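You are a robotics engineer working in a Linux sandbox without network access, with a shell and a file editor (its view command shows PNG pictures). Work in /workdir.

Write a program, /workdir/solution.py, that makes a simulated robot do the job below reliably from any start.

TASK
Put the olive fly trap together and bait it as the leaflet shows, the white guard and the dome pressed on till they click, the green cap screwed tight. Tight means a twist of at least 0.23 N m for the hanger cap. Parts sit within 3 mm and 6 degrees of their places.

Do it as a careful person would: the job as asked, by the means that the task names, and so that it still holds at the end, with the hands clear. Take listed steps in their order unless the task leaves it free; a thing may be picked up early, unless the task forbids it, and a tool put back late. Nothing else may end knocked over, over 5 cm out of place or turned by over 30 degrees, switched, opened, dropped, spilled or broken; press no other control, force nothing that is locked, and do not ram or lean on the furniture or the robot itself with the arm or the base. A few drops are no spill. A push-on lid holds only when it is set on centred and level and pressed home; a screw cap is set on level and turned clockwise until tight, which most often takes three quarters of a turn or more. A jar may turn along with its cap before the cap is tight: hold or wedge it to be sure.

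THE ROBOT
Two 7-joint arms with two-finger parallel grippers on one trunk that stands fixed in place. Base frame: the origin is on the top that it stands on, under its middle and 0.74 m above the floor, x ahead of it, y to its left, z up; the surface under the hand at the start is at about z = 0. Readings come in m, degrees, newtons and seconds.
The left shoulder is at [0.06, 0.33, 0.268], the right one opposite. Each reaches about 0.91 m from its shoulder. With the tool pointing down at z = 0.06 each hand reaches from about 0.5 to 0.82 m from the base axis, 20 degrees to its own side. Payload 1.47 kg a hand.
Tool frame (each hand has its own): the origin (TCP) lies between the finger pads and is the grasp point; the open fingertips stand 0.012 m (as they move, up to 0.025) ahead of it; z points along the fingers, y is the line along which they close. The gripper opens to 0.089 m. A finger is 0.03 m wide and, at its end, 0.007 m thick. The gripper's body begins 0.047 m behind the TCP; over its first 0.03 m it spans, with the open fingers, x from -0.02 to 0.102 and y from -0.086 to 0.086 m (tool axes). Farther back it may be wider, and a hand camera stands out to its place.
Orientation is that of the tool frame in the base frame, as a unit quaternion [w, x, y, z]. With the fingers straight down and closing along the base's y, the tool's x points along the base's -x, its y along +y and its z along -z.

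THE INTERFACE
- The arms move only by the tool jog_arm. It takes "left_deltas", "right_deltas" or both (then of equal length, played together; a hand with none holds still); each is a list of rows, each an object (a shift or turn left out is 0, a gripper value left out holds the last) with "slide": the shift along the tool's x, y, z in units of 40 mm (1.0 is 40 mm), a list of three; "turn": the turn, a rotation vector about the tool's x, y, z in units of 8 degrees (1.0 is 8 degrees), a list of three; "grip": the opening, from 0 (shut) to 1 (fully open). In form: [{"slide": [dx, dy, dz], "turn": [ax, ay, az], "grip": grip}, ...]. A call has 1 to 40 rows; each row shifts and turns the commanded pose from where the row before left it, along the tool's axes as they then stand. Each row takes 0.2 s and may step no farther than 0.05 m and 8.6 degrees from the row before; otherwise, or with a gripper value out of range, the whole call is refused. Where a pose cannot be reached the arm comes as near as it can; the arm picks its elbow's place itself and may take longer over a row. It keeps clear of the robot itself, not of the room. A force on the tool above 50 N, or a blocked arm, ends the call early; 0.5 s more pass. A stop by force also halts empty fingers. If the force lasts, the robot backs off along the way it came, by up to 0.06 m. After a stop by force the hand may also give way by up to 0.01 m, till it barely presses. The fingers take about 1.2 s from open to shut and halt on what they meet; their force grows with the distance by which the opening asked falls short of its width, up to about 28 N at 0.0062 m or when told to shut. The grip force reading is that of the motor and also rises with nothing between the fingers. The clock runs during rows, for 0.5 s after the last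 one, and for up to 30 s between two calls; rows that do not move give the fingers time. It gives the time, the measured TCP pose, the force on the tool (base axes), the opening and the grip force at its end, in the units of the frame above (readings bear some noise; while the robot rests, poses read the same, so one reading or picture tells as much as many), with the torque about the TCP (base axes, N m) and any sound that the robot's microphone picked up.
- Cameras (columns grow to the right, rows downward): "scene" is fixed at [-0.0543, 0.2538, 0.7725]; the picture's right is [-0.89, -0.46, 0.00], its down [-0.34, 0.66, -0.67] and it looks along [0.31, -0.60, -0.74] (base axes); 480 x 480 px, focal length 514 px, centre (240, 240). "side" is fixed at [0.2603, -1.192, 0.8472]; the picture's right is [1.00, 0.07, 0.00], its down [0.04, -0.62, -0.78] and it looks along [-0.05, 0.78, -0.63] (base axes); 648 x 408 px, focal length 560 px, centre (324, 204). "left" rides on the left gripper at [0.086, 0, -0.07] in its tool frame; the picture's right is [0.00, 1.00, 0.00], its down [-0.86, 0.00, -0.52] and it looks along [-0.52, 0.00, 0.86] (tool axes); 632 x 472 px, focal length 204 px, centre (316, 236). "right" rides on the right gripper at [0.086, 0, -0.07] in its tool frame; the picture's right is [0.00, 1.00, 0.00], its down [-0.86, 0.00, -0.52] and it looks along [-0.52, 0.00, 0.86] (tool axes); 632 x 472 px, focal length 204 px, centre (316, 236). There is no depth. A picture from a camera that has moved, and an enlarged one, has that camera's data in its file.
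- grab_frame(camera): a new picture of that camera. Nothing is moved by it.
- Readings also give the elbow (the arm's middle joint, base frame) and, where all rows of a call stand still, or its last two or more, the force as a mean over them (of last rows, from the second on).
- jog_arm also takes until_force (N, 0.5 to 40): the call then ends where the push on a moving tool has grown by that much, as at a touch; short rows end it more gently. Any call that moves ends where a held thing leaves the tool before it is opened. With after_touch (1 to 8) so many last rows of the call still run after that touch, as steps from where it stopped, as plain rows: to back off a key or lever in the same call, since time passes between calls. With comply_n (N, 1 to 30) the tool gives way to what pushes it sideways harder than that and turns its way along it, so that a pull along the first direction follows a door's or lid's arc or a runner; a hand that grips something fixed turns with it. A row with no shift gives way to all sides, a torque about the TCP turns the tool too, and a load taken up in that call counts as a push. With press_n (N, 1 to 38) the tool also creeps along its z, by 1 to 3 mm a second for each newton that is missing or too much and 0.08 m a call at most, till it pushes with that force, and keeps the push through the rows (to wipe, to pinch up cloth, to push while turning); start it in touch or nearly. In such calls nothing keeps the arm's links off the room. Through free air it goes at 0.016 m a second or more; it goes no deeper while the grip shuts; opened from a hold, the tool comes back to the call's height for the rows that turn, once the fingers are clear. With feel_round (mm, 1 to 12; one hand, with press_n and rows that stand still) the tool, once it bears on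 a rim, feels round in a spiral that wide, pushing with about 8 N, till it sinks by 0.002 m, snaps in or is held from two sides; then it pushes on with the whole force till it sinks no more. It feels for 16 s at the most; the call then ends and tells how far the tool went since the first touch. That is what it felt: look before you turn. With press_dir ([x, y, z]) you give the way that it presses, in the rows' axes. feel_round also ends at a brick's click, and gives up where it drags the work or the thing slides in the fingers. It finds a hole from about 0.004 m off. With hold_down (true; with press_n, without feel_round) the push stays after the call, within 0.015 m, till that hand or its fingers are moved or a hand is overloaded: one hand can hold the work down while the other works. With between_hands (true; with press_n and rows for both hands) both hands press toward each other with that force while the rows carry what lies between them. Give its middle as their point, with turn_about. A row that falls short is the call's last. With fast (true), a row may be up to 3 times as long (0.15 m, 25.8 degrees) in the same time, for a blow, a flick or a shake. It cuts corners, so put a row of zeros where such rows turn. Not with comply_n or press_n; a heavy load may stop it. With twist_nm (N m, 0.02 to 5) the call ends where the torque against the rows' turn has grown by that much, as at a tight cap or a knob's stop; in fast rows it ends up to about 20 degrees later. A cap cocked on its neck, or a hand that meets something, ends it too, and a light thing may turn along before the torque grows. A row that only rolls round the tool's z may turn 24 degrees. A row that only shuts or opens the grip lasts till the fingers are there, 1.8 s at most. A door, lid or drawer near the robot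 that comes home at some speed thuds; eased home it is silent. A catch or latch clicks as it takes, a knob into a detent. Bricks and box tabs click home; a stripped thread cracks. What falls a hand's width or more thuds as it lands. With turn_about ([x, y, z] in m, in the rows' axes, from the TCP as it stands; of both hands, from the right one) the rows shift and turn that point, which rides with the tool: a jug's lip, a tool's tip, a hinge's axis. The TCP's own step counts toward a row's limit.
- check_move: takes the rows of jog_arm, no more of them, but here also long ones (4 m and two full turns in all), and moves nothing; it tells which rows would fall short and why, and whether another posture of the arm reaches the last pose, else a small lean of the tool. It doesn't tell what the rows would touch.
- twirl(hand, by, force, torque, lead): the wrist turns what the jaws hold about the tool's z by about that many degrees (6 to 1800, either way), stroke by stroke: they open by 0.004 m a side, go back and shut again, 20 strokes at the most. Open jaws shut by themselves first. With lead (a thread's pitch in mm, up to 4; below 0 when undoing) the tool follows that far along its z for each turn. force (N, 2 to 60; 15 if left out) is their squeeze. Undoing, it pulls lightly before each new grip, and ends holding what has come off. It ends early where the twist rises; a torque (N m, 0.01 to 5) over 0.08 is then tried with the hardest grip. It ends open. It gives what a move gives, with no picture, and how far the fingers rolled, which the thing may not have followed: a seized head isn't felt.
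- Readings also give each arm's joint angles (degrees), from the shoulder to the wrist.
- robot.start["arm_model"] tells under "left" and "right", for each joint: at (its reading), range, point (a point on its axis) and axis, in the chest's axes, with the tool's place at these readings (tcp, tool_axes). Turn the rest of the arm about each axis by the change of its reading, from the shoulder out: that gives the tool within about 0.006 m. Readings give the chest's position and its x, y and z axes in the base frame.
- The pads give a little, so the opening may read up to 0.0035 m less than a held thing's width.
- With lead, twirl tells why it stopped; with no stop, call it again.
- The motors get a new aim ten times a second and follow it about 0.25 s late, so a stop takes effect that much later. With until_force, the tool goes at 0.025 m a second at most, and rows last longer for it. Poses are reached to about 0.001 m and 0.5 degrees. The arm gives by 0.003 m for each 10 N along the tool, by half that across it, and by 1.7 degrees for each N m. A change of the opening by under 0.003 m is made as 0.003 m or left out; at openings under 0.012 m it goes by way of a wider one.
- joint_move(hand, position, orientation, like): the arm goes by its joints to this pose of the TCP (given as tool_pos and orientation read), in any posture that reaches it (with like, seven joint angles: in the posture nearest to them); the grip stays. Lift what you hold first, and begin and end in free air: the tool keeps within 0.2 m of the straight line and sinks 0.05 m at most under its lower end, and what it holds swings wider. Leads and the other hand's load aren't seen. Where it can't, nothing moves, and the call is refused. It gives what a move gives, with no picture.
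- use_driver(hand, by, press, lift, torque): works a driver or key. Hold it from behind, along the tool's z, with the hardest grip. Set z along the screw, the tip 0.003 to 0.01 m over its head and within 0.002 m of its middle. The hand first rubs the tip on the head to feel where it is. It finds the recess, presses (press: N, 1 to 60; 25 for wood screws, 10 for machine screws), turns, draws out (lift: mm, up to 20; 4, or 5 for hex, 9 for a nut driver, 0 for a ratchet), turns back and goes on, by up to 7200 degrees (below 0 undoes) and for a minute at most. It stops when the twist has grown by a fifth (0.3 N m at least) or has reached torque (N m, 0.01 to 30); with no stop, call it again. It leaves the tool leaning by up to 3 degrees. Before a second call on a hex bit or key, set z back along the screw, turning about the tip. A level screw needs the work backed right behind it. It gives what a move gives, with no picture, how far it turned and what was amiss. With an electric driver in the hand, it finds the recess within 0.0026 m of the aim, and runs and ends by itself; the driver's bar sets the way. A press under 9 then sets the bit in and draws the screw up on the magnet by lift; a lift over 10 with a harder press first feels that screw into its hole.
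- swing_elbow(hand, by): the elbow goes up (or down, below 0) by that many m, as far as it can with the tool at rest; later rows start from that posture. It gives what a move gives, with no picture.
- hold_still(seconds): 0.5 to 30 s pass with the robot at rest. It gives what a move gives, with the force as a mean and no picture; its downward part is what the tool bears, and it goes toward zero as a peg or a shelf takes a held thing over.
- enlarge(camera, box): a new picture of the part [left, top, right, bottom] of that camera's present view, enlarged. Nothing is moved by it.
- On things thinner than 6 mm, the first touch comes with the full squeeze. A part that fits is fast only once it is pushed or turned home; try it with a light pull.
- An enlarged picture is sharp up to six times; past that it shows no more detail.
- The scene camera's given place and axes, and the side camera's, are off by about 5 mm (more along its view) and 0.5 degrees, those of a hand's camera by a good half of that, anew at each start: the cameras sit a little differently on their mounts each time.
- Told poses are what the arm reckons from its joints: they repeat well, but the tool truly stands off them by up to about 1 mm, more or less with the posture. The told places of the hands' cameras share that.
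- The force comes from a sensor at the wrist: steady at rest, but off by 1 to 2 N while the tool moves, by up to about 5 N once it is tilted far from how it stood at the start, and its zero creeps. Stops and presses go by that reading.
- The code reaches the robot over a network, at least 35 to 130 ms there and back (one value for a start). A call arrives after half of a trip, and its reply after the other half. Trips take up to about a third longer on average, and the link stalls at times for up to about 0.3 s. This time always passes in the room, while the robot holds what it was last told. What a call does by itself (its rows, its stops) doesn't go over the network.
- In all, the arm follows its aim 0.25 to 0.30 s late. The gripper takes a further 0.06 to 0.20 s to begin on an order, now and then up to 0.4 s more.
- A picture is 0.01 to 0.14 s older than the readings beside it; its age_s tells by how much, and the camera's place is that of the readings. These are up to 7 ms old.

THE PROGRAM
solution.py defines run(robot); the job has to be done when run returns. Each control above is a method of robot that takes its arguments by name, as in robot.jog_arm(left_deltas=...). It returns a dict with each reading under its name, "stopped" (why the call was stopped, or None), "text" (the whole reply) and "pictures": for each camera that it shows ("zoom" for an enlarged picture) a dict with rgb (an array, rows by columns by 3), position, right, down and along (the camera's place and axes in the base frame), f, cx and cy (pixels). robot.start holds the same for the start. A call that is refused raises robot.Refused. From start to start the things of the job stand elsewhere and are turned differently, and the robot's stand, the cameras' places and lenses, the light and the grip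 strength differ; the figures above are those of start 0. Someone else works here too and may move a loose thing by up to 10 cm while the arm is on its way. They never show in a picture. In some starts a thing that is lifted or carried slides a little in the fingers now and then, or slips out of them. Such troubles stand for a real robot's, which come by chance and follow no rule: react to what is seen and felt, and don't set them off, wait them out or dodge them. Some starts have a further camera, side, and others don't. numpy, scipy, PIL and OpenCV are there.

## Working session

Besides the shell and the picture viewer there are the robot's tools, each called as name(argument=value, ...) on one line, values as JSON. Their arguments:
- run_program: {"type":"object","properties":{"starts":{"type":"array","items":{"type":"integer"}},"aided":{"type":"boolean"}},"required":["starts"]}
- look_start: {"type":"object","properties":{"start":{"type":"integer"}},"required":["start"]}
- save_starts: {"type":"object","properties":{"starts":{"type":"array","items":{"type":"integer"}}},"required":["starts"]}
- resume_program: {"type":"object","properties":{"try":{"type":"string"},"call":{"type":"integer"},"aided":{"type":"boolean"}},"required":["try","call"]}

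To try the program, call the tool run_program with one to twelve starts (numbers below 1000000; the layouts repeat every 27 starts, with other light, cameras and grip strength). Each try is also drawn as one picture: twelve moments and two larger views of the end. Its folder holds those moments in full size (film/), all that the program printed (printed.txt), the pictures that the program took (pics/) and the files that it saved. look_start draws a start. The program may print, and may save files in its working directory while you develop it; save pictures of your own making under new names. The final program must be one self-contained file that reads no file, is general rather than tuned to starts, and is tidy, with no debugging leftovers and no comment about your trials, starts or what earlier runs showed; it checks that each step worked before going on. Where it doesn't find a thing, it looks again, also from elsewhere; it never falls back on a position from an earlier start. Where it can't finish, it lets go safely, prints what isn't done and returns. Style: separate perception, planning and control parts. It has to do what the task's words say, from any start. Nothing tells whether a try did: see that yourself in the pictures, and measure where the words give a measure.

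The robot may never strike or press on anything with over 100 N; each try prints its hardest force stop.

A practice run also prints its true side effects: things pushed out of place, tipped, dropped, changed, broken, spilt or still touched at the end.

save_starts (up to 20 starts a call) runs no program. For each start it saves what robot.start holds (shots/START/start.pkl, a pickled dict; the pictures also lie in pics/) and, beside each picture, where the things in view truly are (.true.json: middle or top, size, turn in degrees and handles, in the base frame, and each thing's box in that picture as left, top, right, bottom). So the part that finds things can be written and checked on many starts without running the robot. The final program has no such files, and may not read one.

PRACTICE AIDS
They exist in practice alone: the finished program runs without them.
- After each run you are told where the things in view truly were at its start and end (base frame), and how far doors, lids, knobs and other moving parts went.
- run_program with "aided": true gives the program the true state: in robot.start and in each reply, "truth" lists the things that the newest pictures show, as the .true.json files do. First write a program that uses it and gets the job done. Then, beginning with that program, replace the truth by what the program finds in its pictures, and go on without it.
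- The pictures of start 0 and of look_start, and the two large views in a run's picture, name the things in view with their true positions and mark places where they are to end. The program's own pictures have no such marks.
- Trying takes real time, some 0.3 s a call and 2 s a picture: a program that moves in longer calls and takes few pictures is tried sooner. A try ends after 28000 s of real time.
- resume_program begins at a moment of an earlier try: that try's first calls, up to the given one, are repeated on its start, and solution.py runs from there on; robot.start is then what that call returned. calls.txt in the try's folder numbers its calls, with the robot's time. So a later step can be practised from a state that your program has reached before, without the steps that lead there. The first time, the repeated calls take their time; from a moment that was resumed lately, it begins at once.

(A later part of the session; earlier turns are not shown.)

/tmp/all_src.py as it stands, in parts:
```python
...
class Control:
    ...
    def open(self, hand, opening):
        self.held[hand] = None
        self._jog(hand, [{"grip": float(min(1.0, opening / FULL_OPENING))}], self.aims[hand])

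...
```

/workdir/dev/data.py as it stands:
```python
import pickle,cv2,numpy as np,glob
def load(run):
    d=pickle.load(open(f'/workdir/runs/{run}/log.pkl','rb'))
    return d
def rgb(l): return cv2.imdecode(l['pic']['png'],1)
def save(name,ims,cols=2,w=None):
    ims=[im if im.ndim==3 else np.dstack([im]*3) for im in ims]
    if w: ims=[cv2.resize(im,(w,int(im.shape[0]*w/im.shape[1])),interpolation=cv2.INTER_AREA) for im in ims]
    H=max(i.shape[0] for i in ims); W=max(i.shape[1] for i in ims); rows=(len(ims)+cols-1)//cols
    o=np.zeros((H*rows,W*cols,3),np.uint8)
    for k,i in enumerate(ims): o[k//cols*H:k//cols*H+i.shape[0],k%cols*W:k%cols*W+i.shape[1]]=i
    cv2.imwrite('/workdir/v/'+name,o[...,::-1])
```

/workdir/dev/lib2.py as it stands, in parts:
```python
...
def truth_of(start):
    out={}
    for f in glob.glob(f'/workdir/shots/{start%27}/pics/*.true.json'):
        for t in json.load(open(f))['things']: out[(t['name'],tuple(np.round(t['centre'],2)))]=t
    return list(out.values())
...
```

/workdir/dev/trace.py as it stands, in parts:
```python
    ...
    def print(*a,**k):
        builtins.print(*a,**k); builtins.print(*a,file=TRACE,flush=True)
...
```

```bash
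cd /workdir && sed -n 1,270p src/c_perception.py
```

```text
# ======================================================================================
# Perception
# ======================================================================================

Shot = namedtuple("Shot", "hand picture tool robot")  # robot: its body as spheres when the picture was taken
Outline = namedtuple("Outline", "colour points normals")
Sighting = namedtuple("Sighting", "match frame")

# The edges of a wide open finger that its hand's camera sees against the background, in the tool frame.
FINGER_EDGES = np.array([[(15.0, 51.9, 1), (15.0, 51.9, 10)], [(14.5, 50.3, 11.05), (14.5, 46.3, 11.05)],
                         [(11.5, 44.65, 10.95), (-11.5, 44.65, 10.95)], [(-14.5, 44.65, 8), (-14.5, 44.65, -24)]]) / 1000
MOUNT_PLAY = np.array([0.0016, 0.0016, 0.004, 0.003, 0.003, 0.003])
GOOD_MATCH, FAIR_MATCH = 0.55, 0.4


def ramp(values, low, high):
    return np.clip((values - low) / (high - low), 0, 1)


def colour_maps(rgb):
    """How much each pixel is like each colour, given a picture in which the bare table reads 1."""
    red, green, blue = cv2.GaussianBlur(rgb, (0, 0), 0.6).transpose(2, 0, 1)
    total, least = red + green + blue + 0.1, np.minimum(np.minimum(red, green), blue)
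    reddish, yellowish = (red - green) / total, (green - blue) / total
    maps = {"green": ramp(-reddish, 0.04, 0.14), "red": ramp(reddish - 2 * np.abs(yellowish), 0.08, 0.28),
            "white": np.log(np.maximum(least, 0.65)) / 0.25}
    maps["yellow"] = ramp(yellowish - 0.4 * np.abs(reddish), 0.09, 0.17) * (1 - maps["green"])
    maps["brown"] = ramp(np.minimum(reddish, 2 * yellowish), 0.035, 0.1) * (1 - maps["yellow"]) * (1 - maps["red"])
    maps["wood"] = maps["brown"] + maps["yellow"]
    maps["dark"], maps["light"] = -np.log(np.clip(total, 0.9, 4.0)) / 0.4, np.log(total)
    return {colour: np.ascontiguousarray(image, np.float32) for colour, image in maps.items()}


def camera_frame(picture):
    return pose(picture["position"], axes_along(picture["along"], np.array(picture["right"])))


def grid(xs, ys, z=0.0):
    return np.stack(np.broadcast_arrays(np.asarray(xs)[:, None], ys, z), axis=-1)


def square(reach, pitch):
    """Level shifts that fill a square."""
    marks = pitch * np.arange(-np.ceil(reach / pitch), np.ceil(reach / pitch) + 1)
    return grid(marks, marks).reshape(-1, 3)


def circle(radius, degrees):
    """Level shifts that go round a circle in steps of so many degrees."""
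    return radius * np.array([level_direction(bearing) for bearing in range(0, 360, degrees)])


def twisted(frame, twist, centre):
    """A frame after a shift and a small turn (radians) about a centre."""
    axes = Rotation.from_rotvec(twist[3:]).as_matrix()
    return pose(centre + twist[:3] - axes @ centre, axes) @ frame


def slopes(points, normals, centre):
    """How fast points move along their normals with each of the six parts of a twist."""
    return np.column_stack([normals, np.cross(points - centre, normals)])


def robust_step(rows, offsets, weights, so_far, scatter):
    """The step that explains the offsets best, outliers aside. Each unknown is expected within about 1 of zero."""
    step, weights = np.zeros(len(so_far)), weights * 12 / max(weights.sum(), 20) / scatter ** 2
    for width in (6, 4, 3, 2, 2):
        trust = weights / (1 + ((offsets - rows @ step) / (width * scatter)) ** 2) ** 2
        step = np.linalg.solve((rows.T * trust) @ rows + np.eye(len(step)), rows.T @ (trust * offsets) - so_far)
    return step


class View:
    """A picture of a hand's camera. Parts are given to it as (shape, frame)."""

    def __init__(self, shot, world, table_colour, mount):
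        picture, self.tool, self.world = shot.picture, shot.tool, world
        self.rgb = (picture["rgb"] / table_colour).astype(np.float32)
        self.maps = colour_maps(self.rgb)
        self.size = np.array(self.rgb.shape[1::-1])
        self.focus, self.centre = picture["f"], np.array([picture["cx"], picture["cy"]]) - 0.5
        self.told = camera_frame(picture)
        self.set_mount(mount)
        self.robot = shot.robot[np.linalg.norm(shot.robot[:, :3] - self.eye, axis=1) > shot.robot[:, 3] + 0.015]

    def set_mount(self, mount):
        """Takes the camera to stand off its told place by a twist in its own frame."""
        self.camera = self.told @ twisted(np.eye(4), mount, np.zeros(3))
        self.eye = self.camera[:3, 3]

    def pixels(self, points):
        local = carry(np.linalg.inv(self.camera), points)
        return self.centre + self.focus * local[..., :2] / np.maximum(local[..., 2:], 1e-3)

    def grain(self, point):
        """The size of a pixel at a point."""
        return np.linalg.norm(point - self.eye) / self.focus

    def sample(self, colour, points):
        """A colour's map at points, given in rows; not a number outside the picture."""
        pixels = np.clip(self.pixels(points), -9, self.size + 9).astype(np.float32)
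        if not pixels.size:
            return np.zeros(pixels.shape[:2])
        return cv2.remap(self.maps[colour], pixels, None, cv2.INTER_LINEAR, borderValue=np.nan)

    def sees(self, points, parts=()):
        """Which points are in the picture, and hidden neither by the robot, nor by the backdrop, nor by these parts."""
        pixels, rays = self.pixels(points), points - self.eye
        seen = ((pixels > 2) & (pixels < self.size - 3)).all(axis=1)
        seen &= self.world.backdrop_gap(self.eye + np.linspace(0.15, 0.85, 8)[:, None, None] * rays, 0.0).min(axis=0) > -0.005
        centres = self.robot[:, :3] - self.eye
        along = unit(rays) @ centres.T
        chords = along ** 2 + self.robot[:, 3] ** 2 - (centres ** 2).sum(axis=1)
        seen &= ~((chords > 0) & (along > 0) & (along - np.sqrt(np.abs(chords)) < np.linalg.norm(rays, axis=1)[:, None])).any(axis=1)
        for shape, frame in parts:
            local = np.linalg.inv(frame)
            seen &= shape.first_hit(carry(local, self.eye), carry(local, points), shape.section) > 0.995
        return seen

    def silhouette(self, shape, frame):
        points, normals = shape.silhouette(carry(np.linalg.inv(frame), self.eye))
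        return Outline(shape.colour, carry(frame, points), normals @ frame[:3, :3].T)

    def outlines(self, parts, others):
        """What shows of the silhouettes of some parts, and which share of the best seen one is not hidden.

        An edge does not show against a part of its own colour, nor against a finger, which mirrors it.
        """
        outlines, share = [], 0.0
        for i, (shape, frame) in enumerate(parts):
            colour, points, normals = self.silhouette(shape, frame)
            seen = self.sees(points, [*parts[:i], *parts[i + 1:], *others])
            beyond = points + 0.03 * unit(points - self.eye)
            shows = seen & self.sees(beyond) & ~self._backed_by(points, [other for other in others if other[0].colour == colour])
            if shows.sum() > max(5, 0.15 * len(shows)):
                outlines.append(Outline(colour, points[shows], normals[shows]))
                share = max(share, seen.mean())
        return outlines, share

    def _backed_by(self, points, parts):
        backed = np.zeros(len(points), bool)
        for shape, frame in parts:
            local = np.linalg.inv(frame)
            backed |= np.isfinite(shape.first_hit(carry(local, self.eye), carry(local, points), shape.section))
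        return backed

    def match(self, outlines, depth, shifts=np.zeros((1, 3))):
        """How well outlines part their colour from its surroundings (1 at best), after each of these shifts."""
        steps = [np.zeros((len(shifts), 0))]
        for colour, points, normals in outlines:
            inside, outside = (self.sample(colour, points + side * normals + shifts[:, None]) for side in (-depth, depth))
            steps.append(np.clip(inside - outside, -1, 1) * ramp(inside, -0.6, 0.2))
        steps = np.hstack(steps)
        return np.nansum(steps, axis=1) / np.maximum(np.isfinite(steps).sum(axis=1), max(0.6 * steps.shape[1], 1))

    def edges(self, outlines, reach):
        """For points of the outlines: they, their normals, how far out from there their colour ends, and how clearly."""
        marks, found = np.linspace(-1.5 * reach, 1.5 * reach, 37), [np.zeros((0, 8))]
        for colour, points, normals in outlines:
            profiles = self.sample(colour, points[:, None] + marks[:, None] * normals[:, None])
            drops = np.nan_to_num(-ndimage.gaussian_filter1d(profiles, 1.8, order=1, mode="nearest")) * 4.5
            peaks = 6 + np.argmax((np.minimum(drops, 0.8 + 0.2 * drops) * (1 - 0.5 * (marks / reach) ** 2))[:, 6:-6], axis=1)
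            near = peaks[:, None] + np.arange(-3, 4)
            around = np.take_along_axis(drops, near, axis=1)
            strengths = around.max(axis=1)
            around = np.maximum(around - 0.5 * strengths[:, None], 1e-6)
            offsets = (around * marks[near]).sum(axis=1) / around.sum(axis=1)
            found.append(np.column_stack([points, normals, offsets, ramp(strengths, 0.1, 0.6)]))
        found = np.vstack(found)
        return found[:, :3], found[:, 3:6], found[:, 6], found[:, 7]

    def score(self, figure, frame, others):
        """How well a figure fits the picture in this frame. It counts for less when much of it is hidden."""
        outlines, share = self.outlines(placed(figure, frame), others)
        return float(self.match(outlines, max(0.0013, 1.5 * self.grain(frame[:3, 3])))[0] * ramp(share, 0.1, 0.5))

    def fit(self, figure, frame, others, freedom, centre, reach):
        """Moves a figure onto the edges in the picture. `freedom` lists the twists about `centre` that it may take."""
        so_far = np.zeros(len(freedom))
        for share in (1, 0.6, 0.35, 0.35):
            span = max(share * reach, 3 * self.grain(centre), 0.0015)
            outlines, _ = self.outlines(placed(figure, twisted(frame, so_far @ freedom, centre)), others)
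            points, normals, offsets, weights = self.edges(outlines, span)
            so_far += robust_step(slopes(points, normals, centre) @ freedom.T, offsets, weights, so_far, span / 5)
        frame = twisted(frame, so_far @ freedom, centre)
        return Sighting(self.score(figure, frame, others), frame)

    def finger_outline(self):
        points, normals = [], []
        for side in (-1, 1):
            for first, last in carry(self.tool, FINGER_EDGES * [1, side, 1]):
                points.append(np.linspace(first, last, max(8, int(np.linalg.norm(last - first) / 0.001))))
                across = unit(np.cross(last - first, points[-1] - self.eye))
                normals.append(across * np.sign(across @ (first / 2 + last / 2 - carry(self.tool, [0, side * 0.047, -0.005])))[:, None])
        return Outline("dark", np.vstack(points), np.vstack(normals))


def placed(figure, frame):
    return [(shape, frame @ seat) for shape, seat in figure]


def table_colour(shots, world):
    """The colour that the table has for a camera: that of most of what lies right before the robot."""
    spots, colours = grid(np.arange(0.12, 0.4, 0.005), np.arange(-0.3, 0.3, 0.005)).reshape(-1, 3), []
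    for shot in shots:
        view = View(shot, world, 1.0, np.zeros(6))
        columns, rows = view.pixels(spots[view.sees(spots)]).round().astype(int).T
        colours.append(view.rgb[rows, columns])
    return np.median(np.vstack(colours), axis=0)


def camera_mount(views):
    """How a camera stands off its told place, from where it sees the open fingers of its own hand."""
    so_far = np.zeros(6)
    for span in (0.009, 0.007, 0.005, 0.003, 0.002, 0.002):
        found = []
        for view in views:
            points, normals, offsets, weights = view.edges([view.finger_outline()], span)
            rows = -(slopes(points, normals, view.eye).reshape(-1, 2, 3) @ view.camera[:3, :3]).reshape(-1, 6)
            found.append(np.column_stack([rows * MOUNT_PLAY, offsets, weights]))
        found = np.vstack(found)
        so_far += robust_step(found[:, :6], found[:, 6], found[:, 7], so_far, span / 10)
        for view in views:
            view.set_mount(so_far * MOUNT_PLAY)
    return so_far * MOUNT_PLAY


class Fronts:
    """Where, going away from the robot over the table, a colour begins."""

    AHEAD = np.arange(0.3, 0.66, 0.005)

    def __init__(self, views, colour):
        spots = grid(self.AHEAD, World.ACROSS)
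        total = weight = np.zeros(spots.shape[:2])
        for view in views:
            beyond, before = (np.maximum(view.sample(colour, spots + [side, 0, 0]), 0) for side in (0.012, -0.012))
            step = np.clip(beyond - before, -1, 1)
            seen = view.sees(spots.reshape(-1, 3)).reshape(step.shape) & np.isfinite(step)
            nearness = seen / np.linalg.norm(spots - view.eye, axis=-1) ** 4
            total, weight = total + nearness * (np.nan_to_num(step) - 0.3), weight + nearness
        self.steps = total / (weight + 1.0)

    def find(self, width, y_range):
        """The clearest straight front of this width with its middle in a range: its x over World.ACROSS, infinite beside it."""
        across, best = World.ACROSS, (-np.inf,)
        for slant in np.arange(-0.24, 0.25, 0.02):
            for middle in across[(across >= y_range[0]) & (across <= y_range[1])]:
                on = np.flatnonzero(np.abs(across - middle) <= width / 2 + 0.001)
                rows = np.arange(len(self.AHEAD))[:, None] + np.round(slant * (across[on] - middle) / 0.005).astype(int)
                sums = ndimage.gaussian_filter1d(self.steps[np.clip(rows, 0, len(self.AHEAD) - 1), on].sum(axis=1), 1.5)
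                best = max(best, (sums.max(), self.AHEAD[sums.argmax()], middle, slant))
        _, x, middle, slant = best
        return np.where(np.abs(across - middle) <= width / 2 + 0.001, x + slant * (across - middle), np.inf)


class Eyes:
    """Keeps the world up to date from the pictures of the hands' cameras."""

    SPOTS = grid(np.arange(-0.06, 0.62, 0.005), np.arange(-0.6, 0.6, 0.005))

    def __init__(self, robot, control, arms, world):
        self.robot, self.control, self.arms, self.world = robot, control, arms, world
        self.lenses = {hand: robot.start["pictures"][hand] for hand in HANDS}
        self.cameras = {hand: np.linalg.inv(control.tool(hand)) @ camera_frame(self.lenses[hand]) for hand in HANDS}
        self.table_colours, self.mounts = {}, {}

    # ---- pictures ----
```

```bash
cd /workdir && sed -n 271,530p src/c_perception.py
```

```text
    def _robot_spheres(self):
        spheres = [self.world.stand]
        for hand, arm in self.arms.items():
            opening = self.control.opening(hand)
            pads = [(x, side * (opening / 2 + 0.004), fingertip_reach(opening) - z, 0.0045)
                    for side in (-1, 1) for x in np.linspace(-0.012, 0.012, 6) for z in np.arange(0.003, 0.045, 0.005)]
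            gripper = np.vstack([gripper_spheres(opening), pads])
            spheres += [np.column_stack([carry(self.control.tool(hand), gripper[:, :3]), gripper[:, 3]]),
                        np.column_stack([arm.link_centres(self.control.joints(hand))[0], arm.radii])]
        return np.vstack(spheres)

    def shoot(self, hand, point=None, radius=None):
        """Takes a picture: a wide one, or one that is enlarged to show this much round a point."""
        tool = self.control.tool(hand)
        if point is None:
            picture = self.robot.grab_frame(camera=hand)["pictures"][hand]
        else:
            lens = self.lenses[hand]
            size, local = np.array(lens["rgb"].shape[1::-1]), carry(np.linalg.inv(tool @ self.cameras[hand]), point)
            depth = max(local[2], 0.03)
            half = size / size[1] * np.clip(lens["f"] * radius * np.linalg.norm(local) / depth ** 2, size[1] / 12, size[1] / 2)
            middle = np.clip([lens["cx"], lens["cy"]] + lens["f"] * local[:2] / depth, half, size - half)
            picture = self.robot.enlarge(camera=hand, box=np.r_[middle - half, middle + half].round().astype(int).tolist())["pictures"]["zoom"]
        return Shot(hand, picture, tool, self._robot_spheres())

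    def _view(self, hand, point=None, radius=None):
        return View(self.shoot(hand, point, radius), self.world, self.table_colours[hand], self.mounts[hand])

    def _close_view(self, hand, thing):
        if thing is self.world.base:
            return self._view(hand, thing.frame[:3, 3] + self.world.trap_top() / 2 * UP, 0.095)
        return self._view(hand, thing.middle, thing.shape.extent + 0.025)

    # ---- finding a thing in a picture ----

    def _others(self, view, thing, load=None):
        """The parts that may hide a thing."""
        skip = self.world.trap() if thing is self.world.base else [thing]
        return [(other.shape, other.frame) for other in self.world.known(skip)] + ([(load.thing.shape, view.tool @ load.hold)] if load else [])

    def _settle(self, view, thing, frame, load, reach):
        """Fits a thing to the picture by shifting it level, and by turning it if it lies."""
        lies = frame[2, 2] < 0.7
        freedom = np.diag([reach, reach, 0, 0, 0, 20 * reach])[[0, 1, 5] if lies else [0, 1]]
        return view.fit(self.world.figure(thing), frame, self._others(view, thing, load), freedom, carry(frame, thing.shape.middle), reach)

    def _follow(self, view, thing, load=None):
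        """The best sighting of a thing about where it is thought to be."""
        outlines, _ = view.outlines(placed(self.world.figure(thing), thing.frame), self._others(view, thing, load))
        shifts = square(0.012, 0.002)
        matches = view.match(outlines, max(0.002, 1.5 * view.grain(thing.middle)), shifts) - 10 * np.linalg.norm(shifts, axis=1)
        return self._settle(view, thing, shifted(thing.frame, shifts[matches.argmax()]), load, 0.003)

    def _tiles(self, view, thing, shape, lift, side):
        """The middles of the tiles of the table on which a thing's colour shows and on which it could stand."""
        spots = self.SPOTS + [0, self.world.midline, lift + min(shape.height / 2, shape.radius)]
        spots = spots[view.sample(shape.colour, spots) > 0.45]
        spots = spots[(self.world.backdrop_gap(spots, 0.0) > 0) & (view.eye[2] - spots[:, 2] > 0.2 * np.linalg.norm(spots - view.eye, axis=1))]
        spots = spots[np.unique(np.round(spots / 0.01), axis=0, return_index=True)[1]]
        spots = spots[view.sees(spots, self._others(view, thing))]
        return np.unique(np.round(spots / side), axis=0) * [side, side, 0]

    def _search(self, view, thing, load=None):
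        """Sightings of a thing anywhere in a picture, standing or lying; the best first."""
        world, figure = self.world, self.world.figure(thing)
        shape, seat = max(figure, key=lambda part: part[0].radius)
        pitch = np.clip(0.2 * shape.radius, 0.003, 0.006)
        shifts = square(7 * pitch, pitch)

        def best_on(tile, axis):
            frame = world.resting(thing, tile, axis)
            matches = view.match([view.silhouette(shape, frame @ seat)], max(pitch, 1.5 * view.grain(tile)), shifts)
            return matches.max(), tile + shifts[matches.argmax()], axis

        def best(guesses, count):
            return sorted(guesses, key=lambda guess: -guess[0])[:count]

        tiles = self._tiles(view, thing, shape, seat[2, 3], 14 * pitch)
        guesses = best([best_on(tile, UP) for tile in tiles], 6)
        places, guesses = [place for _, place, _ in guesses], guesses[:3]
        for tilt in thing.shape.lying_tilts:
            axes = [tilted(bearing, tilt) for bearing in range(0, 180 if tilt == 90 else 360, 15)]
            guesses += best([guess for axis in axes for guess in best([best_on(place, axis) for place in places], 1)], 3)
        sightings = [Sighting(0.0, None)]
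        for match, place, axis in guesses:
            if match > 0.25:
                match, frame = self._settle(view, thing, world.resting(thing, place, axis), load, 2 * pitch)
                if world.has_room_for(thing, frame):
                    sightings.append(Sighting(match - (0.0 if axis is UP else 0.03), frame))
        return sorted(sightings, key=lambda sighting: -sighting.match)

    # ---- which way round things are ----

    @staticmethod
    def _loop_evidence(view, frame):
        """What speaks for the cap lying this way round: its loop shows past the one end, or its dark hollow at the other."""
        eye, tips = carry(np.linalg.inv(frame), view.eye), square(0.002, 0.002) + [0, 0, CAP.top - 0.004]
        loop = np.isinf(CAP.first_hit(eye, tips, CAP.section * 1.1)) * view.sample("green", carry(frame, tips)[None])
        rim, middle = (view.sample("light", carry(frame, [circle(radius, 30)])) for radius in (0.0235, 0.009))
        hollow = ramp(np.nan_to_num(rim - middle).mean(), 0.05, 0.3) * ramp(-unit(eye)[2], 0.25, 0.5)
        return (np.nan_to_num(loop).max() + 0.5 * hollow) * view.sees(carry(frame, [CAP.middle]))[0]

    def _seat_yaw(self, view, frame, others):
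        """The yaw of the base, from its two ring seats, which show as light circles, and the tablets in them."""
        yaws = np.arange(0.0, 360.0, 1.0)
        seats = frame[:3, 3] + circle(RING_SEAT, 1)[:, None]
        inner, crest, outer = (seats + circle(radius, 12) + RING_HEIGHT * UP for radius in (0.0108, 0.0132, 0.0156))
        ridges = view.sample("light", crest) - (view.sample("light", inner) + view.sample("light", outer)) / 2
        seen = view.sees(crest.reshape(-1, 3), [(BASE, frame), *others]).reshape(ridges.shape)
        rings = (np.clip(np.nan_to_num(ridges), -0.2, 0.2) * seen).mean(axis=1)
        rings = ndimage.gaussian_filter1d(rings + np.roll(rings, 180), 1.0, mode="wrap")
        tablets = np.nan_to_num(view.sample("brown", seats + circle(0.005, 12) + (BOWL_FLOOR + TABLET.height) * UP)).mean(axis=1)
        before = heading(frame[:3, 0])
        rough = rings + 0.005 * np.cos(np.radians(yaws - before)) + (0.05 * tablets if self.world.tablets[0].seat is not None else 0)
        near = rough.argmax() + np.arange(-6, 7)
        peak = np.maximum(rings[near % 360] - 0.7 * rings[near % 360].max(), 1e-9)
        return peak @ near / peak.sum() if rings[near % 360].max() > 0.02 else before

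    def _oriented(self, views, thing, frame, load):
        """Settles what a silhouette leaves open: which end of a lying cap is which, and how the base is turned."""
        if thing.shape is CAP and abs(frame[2, 2]) < 0.3:
            flipped = twisted(frame, np.array([0, 0, 0, 0, 0, np.pi]), carry(frame, CAP.middle))
            known = 0.0 if thing.frame is None else 0.6 * frame[:3, 2] @ thing.frame[:3, 2]
            return flipped if sum(self._loop_evidence(view, flipped) - self._loop_evidence(view, frame) for view in views) > known else frame
        if thing is self.world.base and self.world.tablets[1].seat is None:
            return pose(frame[:3, 3], turn(UP, self._seat_yaw(views[0], frame, self._others(views[0], thing, load))))
        return frame

    def _note(self, views, thing, frame, load=None):
        """Takes a sighting into the world; the clearest view comes first. True if the thing is not where it was thought to be."""
        was = thing.frame
        if thing is self.world.base and was is not None:
            frame = pose(frame[:3, 3], was[:3, :3])
        self.world.place(thing, self._oriented(views, thing, frame, load))
        if was is None:
            return True
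        turned = angle_between(*(f[:3, 0 if thing is self.world.base else 2] for f in (was, thing.frame)))
        turned = min(turned, 180 - turned) if thing.shape.reversible else turned
        return turned > 15 or np.linalg.norm(carry(was, thing.shape.middle) - thing.middle) > 0.012

    # ---- what the job asks ----

    def take_stock(self, shots):
        """Learns the cameras from the first look round, and finds the leaflet, the boxes and the parts."""
        world, views = self.world, []
        for hand in HANDS:
            own = [shot for shot in shots if shot.hand == hand]
            self.table_colours[hand] = table_colour(own, world)
            views += [View(shot, world, self.table_colours[hand], np.zeros(6)) for shot in own]
            self.mounts[hand] = camera_mount(views[-len(own):])
        world.leaflet_front = Fronts(views, "white").find(World.LEAFLET_WIDTH, (-0.45, 0.45))
        wood = Fronts(views, "wood")
        world.box_front = np.minimum(*(wood.find(World.BOX_WIDTH, world.midline + np.array(beside)) for beside in ((-0.56, -0.38), (0.38, 0.56))))
        for thing in world.things:
            frames = [frame for view in views for match, frame in self._search(view, thing) if match > GOOD_MATCH]
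            if frames:
                frame = max(frames, key=lambda frame: np.average([view.score(world.figure(thing), frame, self._others(view, thing)) for view in views],
                                                                 weights=self._clearness(views, thing, frame)))
                ranked = [views[i] for i in np.argsort(-self._clearness(views, thing, frame))]
                self._note(ranked, thing, self._settle(ranked[0], thing, frame, None, 0.004).frame)

    def _clearness(self, views, thing, frame):
        """How well each view would show a thing in this frame."""
        middle = carry(frame, thing.shape.middle)
        shares = np.array([view.outlines([(thing.shape, frame)], self._others(view, thing))[1] for view in views])
        return (ramp(shares, 0.5, 1.0) + 1e-6) * [unit(view.eye - middle)[2] / view.grain(middle) for view in views]

    def _shown(self, view, thing, load):
        """The share of a thing's silhouette that a picture should show."""
        return view.outlines(placed(self.world.figure(thing), thing.frame), self._others(view, thing, load))[1]

    def _is_gone(self, view, thing, load):
        """Whether a picture shows clearly that a thing is not where it was. If it is there, its place is brought up to date."""
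        sight = view.eye - thing.middle
        if self._shown(view, thing, load) < 0.7 or np.linalg.norm(sight) > 0.5 or unit(sight)[2] < 0.45:
            return False
        match, frame = self._follow(view, thing, load)
        if match > 0.75 and np.linalg.norm(sight) < 0.35 and apart(frame, thing.frame) > 0.002:
            self.world.place(thing, frame)
        return match < FAIR_MATCH

    def glance(self, hand, load=None):
        """Checks all loose things in a wide picture, and looks in it for those that are missing. True if any has moved."""
        view, world = self._view(hand), self.world
        loose = [thing for thing in world.loose() if not (load and thing is load.thing)]
        gone = [thing for thing in loose if thing.frame is not None and self._is_gone(view, thing, load)]
        for thing in gone:
            world.lose(thing, thing.middle)
        for thing in loose:
            if thing.frame is None:
                match, frame = self._search(view, thing, load)[0]
                if match > FAIR_MATCH:
                    self._note([view], thing, frame, load)
                    self.watch(hand, thing, load)
                    gone += [thing] * (thing.frame is not None)
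        return bool(gone)

    def watch(self, hand, thing, load=None):
        """Takes a close look at a thing, or at the trap. True if it is not where it was."""
        view = self._close_view(hand, thing)
        match, frame = self._follow(view, thing, load)
        if match < 0.85:
            other = self._search(view, thing, load)[0]
            if other.match > max(match + 0.12, GOOD_MATCH):
                match, frame = other
        if match > FAIR_MATCH:
            return self._note([view], thing, frame, load)
        if self._shown(view, thing, load) > 0.6:
            self.world.lose(thing, thing.middle)
        return thing.frame is None

    def refine(self, hand, thing):
        """Takes a last look at a thing between the open fingers, for a small correction. A flat view tells too little."""
        if unit(carry(self.control.tool(hand), HAND_CAMERA) - thing.middle)[2] > 0.35:
            match, frame = self._follow(self._close_view(hand, thing), thing)
            if match > GOOD_MATCH and apart(frame, thing.frame) < 0.006:
                self.world.place(thing, frame)

    def hold(self, hand, load):
        """How a held thing sits between the fingers: it may have slid, or swung about the line on which they close."""
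        tool, figure = self.control.tool(hand), self.world.figure(load.thing)
        frame = tool @ load.hold
        view = self._view(hand, carry(frame, load.thing.shape.middle), load.thing.shape.extent + 0.02)
        others = self._others(view, load.thing)
        pivot = carry(tool, [0, 0, fingertip_reach(load.width) - 0.006])
        ways = np.zeros((3, 6))
        ways[:2, :3], ways[2, 3:] = tool[:3, [0, 2]].T, tool[:3, 1]
        best = view.fit(figure, frame, others, ways * [[0.0006], [0.002], [0.004]], pivot, 0.004)
        if best.match < 0.75:
            shifts = grid(np.arange(-0.012, 0.013, 0.002), np.arange(-0.008, 0.023, 0.002))[..., :2].reshape(-1, 2) @ ways[:2, :3]
            guesses = []
            for swing in [0.0] if load.thing.shape in (TABLET, GUARD, CAP) else np.radians(np.arange(-70, 71, 7)):
                swung = twisted(frame, swing * ways[2], pivot)
                outlines, share = view.outlines(placed(figure, swung), others)
                matches = view.match(outlines, 0.002, shifts) * ramp(share, 0.1, 0.5) - 8 * np.linalg.norm(shifts * [2, 2, 1], axis=1)
                guesses.append((matches.max() - 0.2 * np.tanh(5 * abs(swing)), swing, shifted(swung, shifts[matches.argmax()])))
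            _, swing, guess = max(guesses, key=lambda guess: guess[0])
            other = view.fit(figure, guess, others, ways * [[0.002], [0.002], [0.06 if swing else 0.004]], pivot, 0.004)
            if other.match > best.match + (0.3 if swing else 0.15):
                best = other
        change = np.abs(carry(best.frame, load.thing.shape.skin) - carry(frame, load.thing.shape.skin)).max()
        return np.linalg.inv(tool) @ best.frame if best.match > FAIR_MATCH and change > 0.0015 else load.hold

    def sits(self, hand, thing, play):
        """Whether a part that was put on the trap shows in its seat, to within some play."""
        base = self.world.base
        view = self._close_view(hand, base)
        match, frame = self._follow(view, base)
        if match > FAIR_MATCH:
            self._note([view], base, frame)
        match, frame = self._follow(view, thing)
        return match > (0.3 if thing.shape is TABLET else FAIR_MATCH) and apart(frame, thing.frame) < play
```

```bash
cd /workdir && ls runs | tail -40; ls runs/025* | head -30; ls dev; cat dev/trace.py; cat dev/lib2.py
```

```text
017_start27
017_start54
017_start81
018_start108
018_start135
018_start27
019_start1
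020_start1
021_start1
021_start2
021_start6
022_start1
023_start0
023_start10
023_start11
023_start12
023_start13
023_start29
023_start3
023_start4
023_start5
023_start7
023_start8
023_start9
024_start0
024_start1
025_start10
025_start11
025_start12
025_start13
025_start2
025_start3
025_start4
025_start5
025_start6
025_start7
025_start8
025_start9
026_start5
027_start8
runs/025_start10:
calls.txt
film
film.png
log.pkl
pics
printed.txt
solution.py
trace.txt

runs/025_start11:
calls.txt
film
film.png
log.pkl
pics
printed.txt
solution.py
trace.txt

runs/025_start12:
calls.txt
film
film.png
log.pkl
pics
printed.txt
solution.py
trace.txt

base0.py
base1.py
data.py
e1.py
e10.py
e11.py
e2.py
e3.py
e4.py
e5.py
e6.py
e7.py
e8.py
e9.py
ed.py
lib.py
lib2.py
trace.py
truth_eyes.py
x1.py
x2.py


import pickle
LOG=[]; TRACE=open('trace.txt','w')
def _trace():
    import time,inspect,builtins
    global print
    def print(*a,**k):
        builtins.print(*a,**k); builtins.print(*a,file=TRACE,flush=True)
    def tr(*a): builtins.print(*a,file=TRACE,flush=True)
    def stack(n=3): return '<'.join([f.function for f in inspect.stack(0)[2:10] if f.function not in('rise','take_posture','swing','_jog','follow','retry','<lambda>','run','wrapper','<module>','travel','reach','_view','_close_view','<listcomp>')][:n])
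    note=Control._note
    def _note(self,hand,reading,aim=None,feeling=False):
        self.reading=reading
        T=self.tool(hand); y,l=attitude(T); q=reading[hand+'_joint angles']
        tr('  %6.1f %s %-28s p%s y%4.0f l%3.0f w%.1f F%s Tz%.2f q3 %.0f q6 %.0f q7 %.0f %s %s'%(reading['time'],hand[0],stack(),(T[:3,3]*1000).round(1).tolist(),y,l,reading[hand+'_width']*1000,reading[hand+'_force'],reading[hand+'_ft_torque'][2],q[2],q[5],q[6],(reading.get('stopped') or '')[:90],{k:str(v)[:100] for k,v in reading.items() if k=='heard' or 'reach' in k} or ''))
        return note(self,hand,reading,aim,feeling)
    Control._note=_note
    cf=Control.can_follow
    def can_follow(self,hand,path):
        real=self.robot.check_move; got=[]
        class P:
            Refused=self.robot.Refused
            def check_move(s,**kw):
                r=real(**kw); got.append(r['text']); return r
        robot=self.robot; self.robot=P()
        try: ok=cf(self,hand,path)
        finally: self.robot=robot
        if not ok: tr('   CANNOT',hand,path[-1][:3,3].round(3),np.round(attitude(path[-1])),(got or ['refused'])[0][:230].replace('\n',' '))
        return ok
    Control.can_follow=can_follow
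    def state(w): return dict(frames=[None if t.frame is None else t.frame.copy() for t in w.things],seats=[t.seat for t in w.things])
    shoot=Eyes.shoot
    def shoot2(s,hand,point=None,radius=None):
        shot=shoot(s,hand,point,radius); p=dict(shot.picture); p['png']=cv2.imencode('.jpg',p.pop('rgb'),[1,97])[1]
        LOG.append(dict(tag='survey',hand=hand,pic=p,time=s.control.reading['time'],tools={h:s.control.tool(h) for h in HANDS},openings={h:s.control.opening(h) for h in HANDS},joints={h:s.control.joints(h) for h in HANDS},**state(s.world)))
        return shot
    Eyes.shoot=shoot2
    def wrap_eye(name):
        f=getattr(Eyes,name)
        def wrapper(s,*a):
            n=len(LOG); before=state(s.world); r=f(s,*a); w=s.world
            th=next((x for x in a if isinstance(x,Thing)),None); ld=next((x for x in a if isinstance(x,Load)),None)
            if len(LOG)>n: LOG[n].update(tag=name,thing=th and w.things.index(th),load=ld and (w.things.index(ld.thing),ld.hold,ld.width),result=r,after=state(w))
            ch=[]
            for t,b in zip(w.things,before['frames']):
                if t.seat is not None or (b is None and t.frame is None): continue
                if t.frame is None: ch.append(t.shape.name+' LOST')
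                elif b is None: ch.append('%s at %s tilt %.0f h %.0f'%(t.shape.name,(t.middle*1000).round().tolist(),t.tilt,heading(t.frame[:3,2 if t.tilt>20 else 0])))
                elif b is not t.frame and np.abs(b-t.frame).max()>1e-6: ch.append('%s %s turn %.0f'%(t.shape.name,((t.middle-carry(b,t.shape.middle))*1000).round(1).tolist(),np.degrees(Rotation.from_matrix(b[:3,:3].T@t.frame[:3,:3]).magnitude())))
            if name=='hold': r2='same' if r is ld.hold else 'CHANGED %s lean %.0f'%(((carry(r,ld.thing.shape.middle)-carry(ld.hold,ld.thing.shape.middle))*1000).round(1).tolist(),upright_lean(r)-upright_lean(ld.hold))
            else: r2=r
            tr('     #%d %s %s -> %s  %s'%(n,name,(th or (ld and ld.thing)).shape.name if th or ld else '',r2,'; '.join(ch)))
            if name=='take_stock': STOCK.update(colours=s.table_colours,mounts=s.mounts,leaflet=w.leaflet_front,boxes=w.box_front,after=state(w))
            return r
        setattr(Eyes,name,wrapper)
    for name in('glance','watch','refine','hold','sits','take_stock'): wrap_eye(name)
STOCK={}
_trace()
def run(robot):
    import time; t=time.time()
    try: Job(robot).run()
    finally:
        pickle.dump(dict(log=LOG,stock=STOCK,start={k:v for k,v in robot.start.items() if k!='pictures'}),open('log.pkl','wb')); print('real',round(time.time()-t),'cpu',round(time.process_time()),'pictures',len(LOG))
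exec(open('/workdir/dev/lib.py').read())
import json
def truth_of(start):
    out={}
    for f in glob.glob(f'/workdir/shots/{start%27}/pics/*.true.json'):
        for t in json.load(open(f))['things']: out[(t['name'],tuple(np.round(t['centre'],2)))]=t
    return list(out.values())
def setup2(run,stock=True):
    d=load(run); arms=arms_of(d['start']); c=FakeControl(); c.l=d['log'][0]; w=World(np.vstack([mast_spheres(),column_spheres(arms)]))
    class R(FakeRobot):
        def __init__(s,c,d): s.c=c; s.start={'pictures':{h:picture(next(l for l in d['log'] if l['hand']==h)) for h in HANDS}}
    e=Eyes(R(c,d),c,arms,w); shots=[]
    for l in d['log']:
        if l['tag']!='survey': break
        c.l=l; shots.append(e.shoot(l['hand']))
    if stock: e.take_stock(shots)
    else: S=d['stock']; e.table_colours,e.mounts,w.leaflet_front,w.box_front=S['colours'],S['mounts'],S['leaflet'],S['boxes']
    return d,c,w,e,shots,arms
def restore(w,state):
    for t,f,s in zip(w.things,state['frames'],state['seats']): t.frame,t.seat=f,s
NEW=sorted((os.path.basename(os.path.dirname(p)) for p in glob.glob('/workdir/runs/02[4-9]*/log.pkl')+glob.glob('/workdir/runs/0[3-9]*/log.pkl')),key=lambda r:(int(r.split('start')[1]),r))
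```

```bash
cd /workdir && for s in 2 4 5 6 8 9 12 13; do echo "=== $s"; grep -v "^ *[0-9.]* [lr] " runs/025_start$s/trace.txt | grep -v "^     #" | cut -c1-170 | uniq -c | tail -14; done; cat dev/lib.py; ls *.py; cat r3.py r4.py
```

```text
=== 2
      1 lure cage: it is not where it was
      1 hanger cap: it slipped out of the fingers
     14 hanger cap: no hand can take it where it is
      1 Stopped: hanger cap did not work out. Not done: hanger cap.
      1 real 540 cpu 49 pictures 56
=== 4
      1 tablet: it does not show in its place
      1 hanger cap: it slipped out of the fingers
     15 hanger cap: no hand can take it where it is
      1 Stopped: hanger cap did not work out. Not done: hanger cap.
      1 real 499 cpu 45 pictures 55
=== 5
      1 hanger cap: the arm stopped in row 1 (right hand): the arm was blocked (arm near the robot's body); the commanded pose is now the measured one
      1 backing off: the arm stopped in row 1 (right hand): the arm was blocked (arm near the robot's body); the commanded pose is now the measured one
      1 hanger cap: the arm stopped in row 1 (right hand): the arm was blocked (arm near the robot's body); the commanded pose is now the measured one
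      1 backing off: the arm stopped in row 1 (right hand): the arm was blocked (arm near the robot's body); the commanded pose is now the measured one
      1 Stopped: hanger cap did not work out. Not done: hanger cap.
      1 withdrawing: the arm stopped in row 1 (right hand): the arm was blocked (arm near the robot's body); the commanded pose is now the measured one
      1 backing off: the arm stopped in row 1 (right hand): the arm was blocked (arm near the robot's body); the commanded pose is now the measured one
      1 withdrawing: the arm stopped in row 1 (right hand): the arm was blocked (arm near the robot's body); the commanded pose is now the measured one
      1 backing off: the arm stopped in row 1 (right hand): the arm was blocked (arm near the robot's body); the commanded pose is now the measured one
      1 withdrawing: the arm stopped in row 1 (right hand): the arm was blocked (arm near the robot's body); the commanded pose is now the measured one
      1 backing off: the arm stopped in row 1 (right hand): the arm was blocked (arm near the robot's body); the commanded pose is now the measured one
      1 withdrawing: the arm stopped in row 1 (right hand): the arm was blocked (arm near the robot's body); the commanded pose is now the measured one
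      1 backing off: the arm stopped in row 1 (right hand): the arm was blocked (arm near the robot's body); the commanded pose is now the measured one
      1 real 530 cpu 47 pictures 55
=== 6
      1 real 231 cpu 35 pictures 10
=== 8
      1    CANNOT left [ 0.193 -0.098  0.031] [-150.   40.] left hand would fall short: row 1 (row 1: the arm would meet the robot's body; short by 0.019 m and 0.0 degrees; anoth
      1    CANNOT left [ 0.337 -0.072  0.031] [30. 40.] left hand would fall short: row 1, 2, 3, 4, 5, 6, 7, 8, 9, 10, 11, 12, 13, 14, 15, 16, 17, 18, 19, 20, 21 (row 1: the arm 
      1    CANNOT left [ 0.313 -0.098  0.031] [-150.   40.] left hand would fall short: row 1 (row 1: the arm would meet the robot's body; short by 0.019 m and 0.0 degrees; anoth
      1    CANNOT left [ 0.31  -0.074  0.031] [90. 40.] left hand would fall short: row 1 (row 1: the arm would meet the robot's body; short by 0.019 m and 0.0 degrees; another p
      1    CANNOT left [ 0.163 -0.098  0.031] [-150.   40.] left hand would fall short: row 1 (row 1: the arm would meet the robot's body; short by 0.02 m and 0.0 degrees; anothe
      1    CANNOT left [ 0.312 -0.067  0.031] [-120.   40.] left hand would fall short: row 1 (row 1: the arm would meet the robot's body; short by 0.019 m and 0.0 degrees; anoth
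      1    CANNOT left [ 0.284 -0.07   0.031] [-180.   40.] left hand would fall short: row 1 (row 1: the arm would meet the robot's body; short by 0.019 m and 0.0 degrees; anoth
      1    CANNOT left [ 0.307 -0.072  0.031] [30. 40.] left hand would fall short: row 1, 2, 3, 4, 5, 6, 7, 8, 9, 10, 11, 12, 13, 14, 15, 16, 17, 18, 19, 20, 21, 22, 23, 24 (row
      1    CANNOT left [ 0.276 -0.07   0.031] [ 0. 40.] left hand would fall short: row 1, 2, 3, 4, 5, 6, 7, 8, 9, 10, 11, 12, 13, 14, 15, 16, 17, 18, 19, 20, 21, 22, 23, 24, 25,
      1    CANNOT left [ 0.282 -0.067  0.031] [-120.   40.] left hand would fall short: row 1 (row 1: the arm would meet the robot's body; short by 0.019 m and 0.0 degrees; anoth
      1    CANNOT left [ 0.252 -0.073  0.031] [-240.   40.] left hand would fall short: row 1 (row 1: the arm would meet the robot's body; short by 0.019 m and 0.0 degrees; anoth
      1 withdrawing: there is no spot to put it down on
      1 backing off: the arm fell short
      1 real 1015 cpu 182 pictures 28
=== 9
      1 real 165 cpu 29 pictures 6
=== 12
      1 tablet: it slipped out of the fingers
      2 hanger cap: it slipped out of the fingers
      1 hanger cap: it is not where it was
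      1 hanger cap: things are not where they were
      1 hanger cap: the fingers did not close on it as they should
      2 hanger cap: it is not where it was
      1    CANNOT right [0.161 0.113 0.25 ] [-66.  10.] right hand would fall short: row 2 (row 2: the arm would meet the other arm; short by 0.015 m and 0.0 degrees; no clear po
      2 hanger cap: it is not where it was
      1 Stopped: hanger cap did not work out. Not done: hanger cap.
      1 real 1140 cpu 76 pictures 166
=== 13
      1 tablet: it is not where it was
     14 tablet: no hand can take it where it is
      1 Stopped: tablet did not work out. Not done: tablet, bee guard, dome, lure cage, scent lure, hanger cap.
      1 real 698 cpu 71 pictures 89
import sys,os,glob,pickle,time
sys.path.insert(0,'/workdir/dev')
from data import *
src=''.join(open(f'/workdir/src/{n}.py').read() for n in ('a_geometry','b_things','c_perception','d_planning','e_control','f_job') if os.path.exists(f'/workdir/src/{n}.py'))
open('/tmp/all_src.py','w').write(src)
exec(compile(src,'/tmp/all_src.py','exec'))
RUNS=sorted((os.path.basename(os.path.dirname(p)) for p in glob.glob('/workdir/runs/02[13]*/log.pkl')),key=lambda r:int(r.split('start')[1]))
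SHAPES={'fly trap base':BASE,'bait tablet':TABLET,'bee guard':GUARD,'trap dome':DOME,'lure cage':CAGE,'scent lure':LURE,'hanger cap':CAP}
def true_frame(t):
    shape=SHAPES[t['name']]; c=np.array(t['centre'],float)
    if t['tilt']<8: return pose([c[0],c[1],t['foot_top_z'][0]],turn(UP,t['yaw']))
    a=level_direction(t['yaw'])
    return shape.resting(c-a*(0.011 if shape is CAP else 0),a)
def picture(l): return dict(l['pic'],rgb=rgb(l))
def arms_of(start):
    chest=pose(start["chest position"],np.array(start["chest axes"]).T)
    return {hand:Arm(start["arm_model"][hand],chest) for hand in HANDS}
def greys(d):
    rng=np.random.default_rng(0); grey={}
    for l in d['log']:
        if l['tag']!='survey': continue
        p=l['pic']; im=rgb(l); R=np.column_stack([p['right'],p['down'],p['along']])
        X=np.column_stack([rng.uniform(.15,.42,3000),rng.uniform(-.4,.4,3000),np.zeros(3000)]); q=(X-p['position'])@R
        uv=np.column_stack([p['cx']+p['f']*q[:,0]/q[:,2],p['cy']+p['f']*q[:,1]/q[:,2]])
        ok=(q[:,2]>0)&(uv[:,0]>0)&(uv[:,0]<631)&(uv[:,1]>0)&(uv[:,1]<260)
        grey.setdefault(l['hand'],[]).append(im[uv[ok,1].astype(int),uv[ok,0].astype(int)])
    return {h:np.median(np.vstack(v),0) for h,v in grey.items()}
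def draw(view,im,outlines,col=(255,0,255),r=1):
    for o in outlines:
        for p in view.pixels(o.points): cv2.circle(im,tuple((p*16).round().astype(int).tolist()),r*12,col,-1,cv2.LINE_AA,4)
    return im
def label(im,text,y=24):
    cv2.putText(im,text,(5,y),0,.7,(0,0,0),4); cv2.putText(im,text,(5,y),0,.7,(255,255,0),2); return im
class FakeControl:
    def __init__(s): s.l=None
    def tool(s,h): return s.l['tools'][h]
    def opening(s,h): return s.l['openings'][h]
    def joints(s,h): return s.l['joints'][h]
class FakeRobot:
    def __init__(s,c,d):
        s.c=c; s.start={'pictures':{h:picture(next(l for l in d['log'] if l['hand']==h and l['tag']=='survey')) for h in HANDS}}
    def grab_frame(s,camera): return {'pictures':{camera:picture(s.c.l)}}
    def enlarge(s,camera,box): return {'pictures':{'zoom':picture(s.c.l)}}
def setup(run,stock=True):
    d=load(run); arms=arms_of(d['start']); c=FakeControl(); c.l=d['log'][0]; w=World(); e=Eyes(FakeRobot(c,d),c,arms,w)
    shots=[]
    for l in d['log']:
        if l['tag']=='survey': c.l=l; shots.append(e.shoot(l['hand']))
    f=f'/tmp/stock_{run}.pkl'
    if stock or not os.path.exists(f):
        e.take_stock(shots); pickle.dump((e.table_colours,e.mounts,w.leaflet_front,w.box_front),open(f,'wb'))
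    else: e.table_colours,e.mounts,w.leaflet_front,w.box_front=pickle.load(open(f,'rb'))
    return d,c,w,e,shots
def compare(th,truth):
    c=[t for t in truth if SHAPES.get(t['name']) is th.shape]
    if not c: return 'not in truth' if th.frame is not None else None
    if th.frame is None: return 'MISSING'
    mid=carry(th.frame,[0,0,th.shape.top/2]); t=min(c,key=lambda t:np.linalg.norm(t['centre']-mid))
    s='%.1f'%(np.linalg.norm((t['centre']-mid)[:2])*1000)
    if min(abs(th.tilt-t['tilt']),abs(180-th.tilt-t['tilt']))>20: s+=' TILT(%d/%d)'%(th.tilt,t['tilt'])
    elif th.shape is BASE: s+=' y%.1f'%wrap(heading(th.frame[:3,0])-t['yaw'],180)
    elif th.shape is CAP and t['tilt']>45: s+=' h%.0f'%wrap(heading(th.frame[:3,2])-t['yaw'])
    return s
mont.py
p1.py
p2.py
p3.py
p4.py
p5.py
p6.py
p7.py
p8.py
q1.py
q2.py
q3.py
q4.py
q5.py
r1.py
r2.py
r3.py
r4.py
r5.py
r6.py
rect.py
solution.py
t1.py
t2.py
t3.py
t4.py
tru.py
exec(open('dev/lib2.py').read())
for run in sys.argv[1:] or NEW:
    t0=time.time(); d,c,w,e,shots,arms=setup2(run); tr=truth_of(int(run.split('start')[1])); out=[]
    for t in tr:
        if 'leaf' in t['name'] or 'box' in t['name']:
            a=level_direction(t['yaw']); n=np.array([a[1],-a[0],0]); n*=np.sign(n[0]); m=np.array(t['centre'])-n*t['size'][1]/2
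            F=w.leaflet_front if 'leaf' in t['name'] else w.box_front; on=np.isfinite(F)&(np.abs(World.ACROSS-m[1])<0.3); Y=World.ACROSS[on]
            if not on.any(): out.append(t['name']+' MISSED'); continue
            err=F[on]-(m[0]+(Y-m[1])*a[0]/a[1]); out.append('%s dy %.0f dx %.0f..%.0f'%(t['name'][:5],(Y.mean()-m[1])*1000,err[0]*1000,err[-1]*1000))
    print(run,'%.0fs'%(time.time()-t0),' | '.join(out)); print('      ',' | '.join(f'{th.shape.name[:6]} {compare(th,tr)}' for th in w.things),flush=True)
exec(open('dev/lib2.py').read())
# cap hypotheses in every picture in which the cap was looked at
ims=[]
for run in sys.argv[1:] or NEW:
    d,c,w,e,shots,arms=setup2(run,False)
    for i,l in enumerate(d['log']):
        if l['tag'] not in('watch',) or l.get('thing')!=2 or l.get('load'): continue
        c.l=l; restore(w,l); v=e._view(l['hand']); S=e._search(v,w.cap); best={}
        for m,f in S:
            if f is not None: best.setdefault(int(round(angle_between(f[:3,2],UP),-1)),(m,f))
        print(run,i,'was %.0f'%w.cap.tilt,' '.join('%d: %.2f'%(k,m) for k,(m,f) in best.items()),flush=True)
        im=rgb(l).copy()
        if best: m,f=next(iter(best.values())); draw(v,im,[v.silhouette(CAP,f)],r=2)
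        ims.append(label(label(im,'%s #%d'%(run[4:],i)),' '.join('%d:%.2f'%(k,m) for k,(m,f) in best.items()),50))
for k in range(0,len(ims),30): save('a%d.png'%(k//30),ims[k:k+30],6,320)
print(len(ims))
```

```bash
cd /workdir && python - <<'E'
exec(open('dev/lib2.py').read())
for s in (3,9,11,13):
    for t in truth_of(s):
        if 'cap' in t['name']: print(s,{k:v for k,v in t.items() if k not in('box',)})
E
cat r5.py r6.py; ls shots
```

```text
3 {'name': 'hanger cap', 'centre': [0.084, -0.078, 0.025], 'size': [0.05, 0.05, 0.065], 'yaw': -73.0, 'tilt': 90, 'foot_top_z': [0.0, 0.05]}
9 {'name': 'hanger cap', 'centre': [0.202, -0.624, 0.025], 'size': [0.05, 0.05, 0.065], 'yaw': 16.0, 'tilt': 90, 'foot_top_z': [0.0, 0.05]}
11 {'name': 'hanger cap', 'centre': [0.018, -0.462, 0.025], 'size': [0.05, 0.05, 0.065], 'yaw': -121.0, 'tilt': 90, 'foot_top_z': [0.0, 0.05]}
13 {'name': 'hanger cap', 'centre': [0.293, -0.415, 0.025], 'size': [0.05, 0.05, 0.065], 'yaw': -85.0, 'tilt': 90, 'foot_top_z': [0.0, 0.05]}
exec(open('dev/lib2.py').read())
ims=[]
for run in sys.argv[1:]:
    d,c,w,e,shots,arms=setup2(run,False); restore(w,d['stock']['after']); tr=truth_of(int(run.split('start')[1]))
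    views=[View(s,w,e.table_colours[s.hand],e.mounts[s.hand]) for s in shots]; th=w.cap
    T=true_frame(next(t for t in tr if 'cap' in t['name'])); th.frame=None
    print(run,'clear',np.round(e._clearness(views,th,T)),'true',np.round([v.score(w.figure(th),T,e._others(v,th)) for v in views],2),np.round([e._settle(v,th,T,None,0.004).match for v in views],2))
    for i,v in enumerate(views):
        for m,f in e._search(v,th):
            if m>GOOD_MATCH:
                th.frame=f; print('   view',i,'%.2f'%m,compare(th,tr),np.round([u.score(w.figure(th),f,e._others(u,th)) for u in views],2),np.round([e._settle(u,th,f,None,0.004).match for u in views],2)); th.frame=None
        p=v.pixels(carry(T,CAP.middle)); M=np.array([[4,0,160-4*p[0]],[0,4,160-4*p[1]]]); ims.append(cv2.warpAffine(shots[i].picture['rgb'],M,(320,320)))
save('a.png',ims,6)
exec(open('dev/lib2.py').read())
ims=[]
for run,i in (('025_start9',3),('025_start13',4),('025_start3',2)):
    d,c,w,e,shots,arms=setup2(run,False); restore(w,d['stock']['after']); tr=truth_of(int(run.split('start')[1]))
    s=shots[i]; v=View(s,w,e.table_colours[s.hand],e.mounts[s.hand]); th=w.cap
    T=true_frame(next(t for t in tr if 'cap' in t['name'])); th.frame=None
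    m,f=e._settle(v,th,T,None,0.004)
    p=v.pixels(carry(T,CAP.middle)); k=12; M=np.array([[k,0,320-k*p[0]],[0,k,320-k*p[1]]]); im=cv2.warpAffine(s.picture['rgb'],M,(640,640))
    col,P,N=v.silhouette(CAP,f); depth=max(0.0013,1.5*v.grain(f[:3,3]))
    for a,n in zip(P,N):
        i0,o=(v.sample(col,np.array([[a+sd*n]]))[0,0] for sd in(-depth,depth))
        A,B=((v.pixels(x)-p)*k+320 for x in (a,a+depth*n)); cv2.line(im,tuple(A.astype(int).tolist()),tuple(B.astype(int).tolist()),(255,0,0) if i0-o<0.5 else (255,255,0),2); cv2.circle(im,tuple(A.astype(int).tolist()),3,(0,0,255),-1)
    ims.append(label(im,'%.2f'%m))
save('a.png',ims,3)
0
1
10
11
12
13
2
3
4
5
6
7
8
9
```

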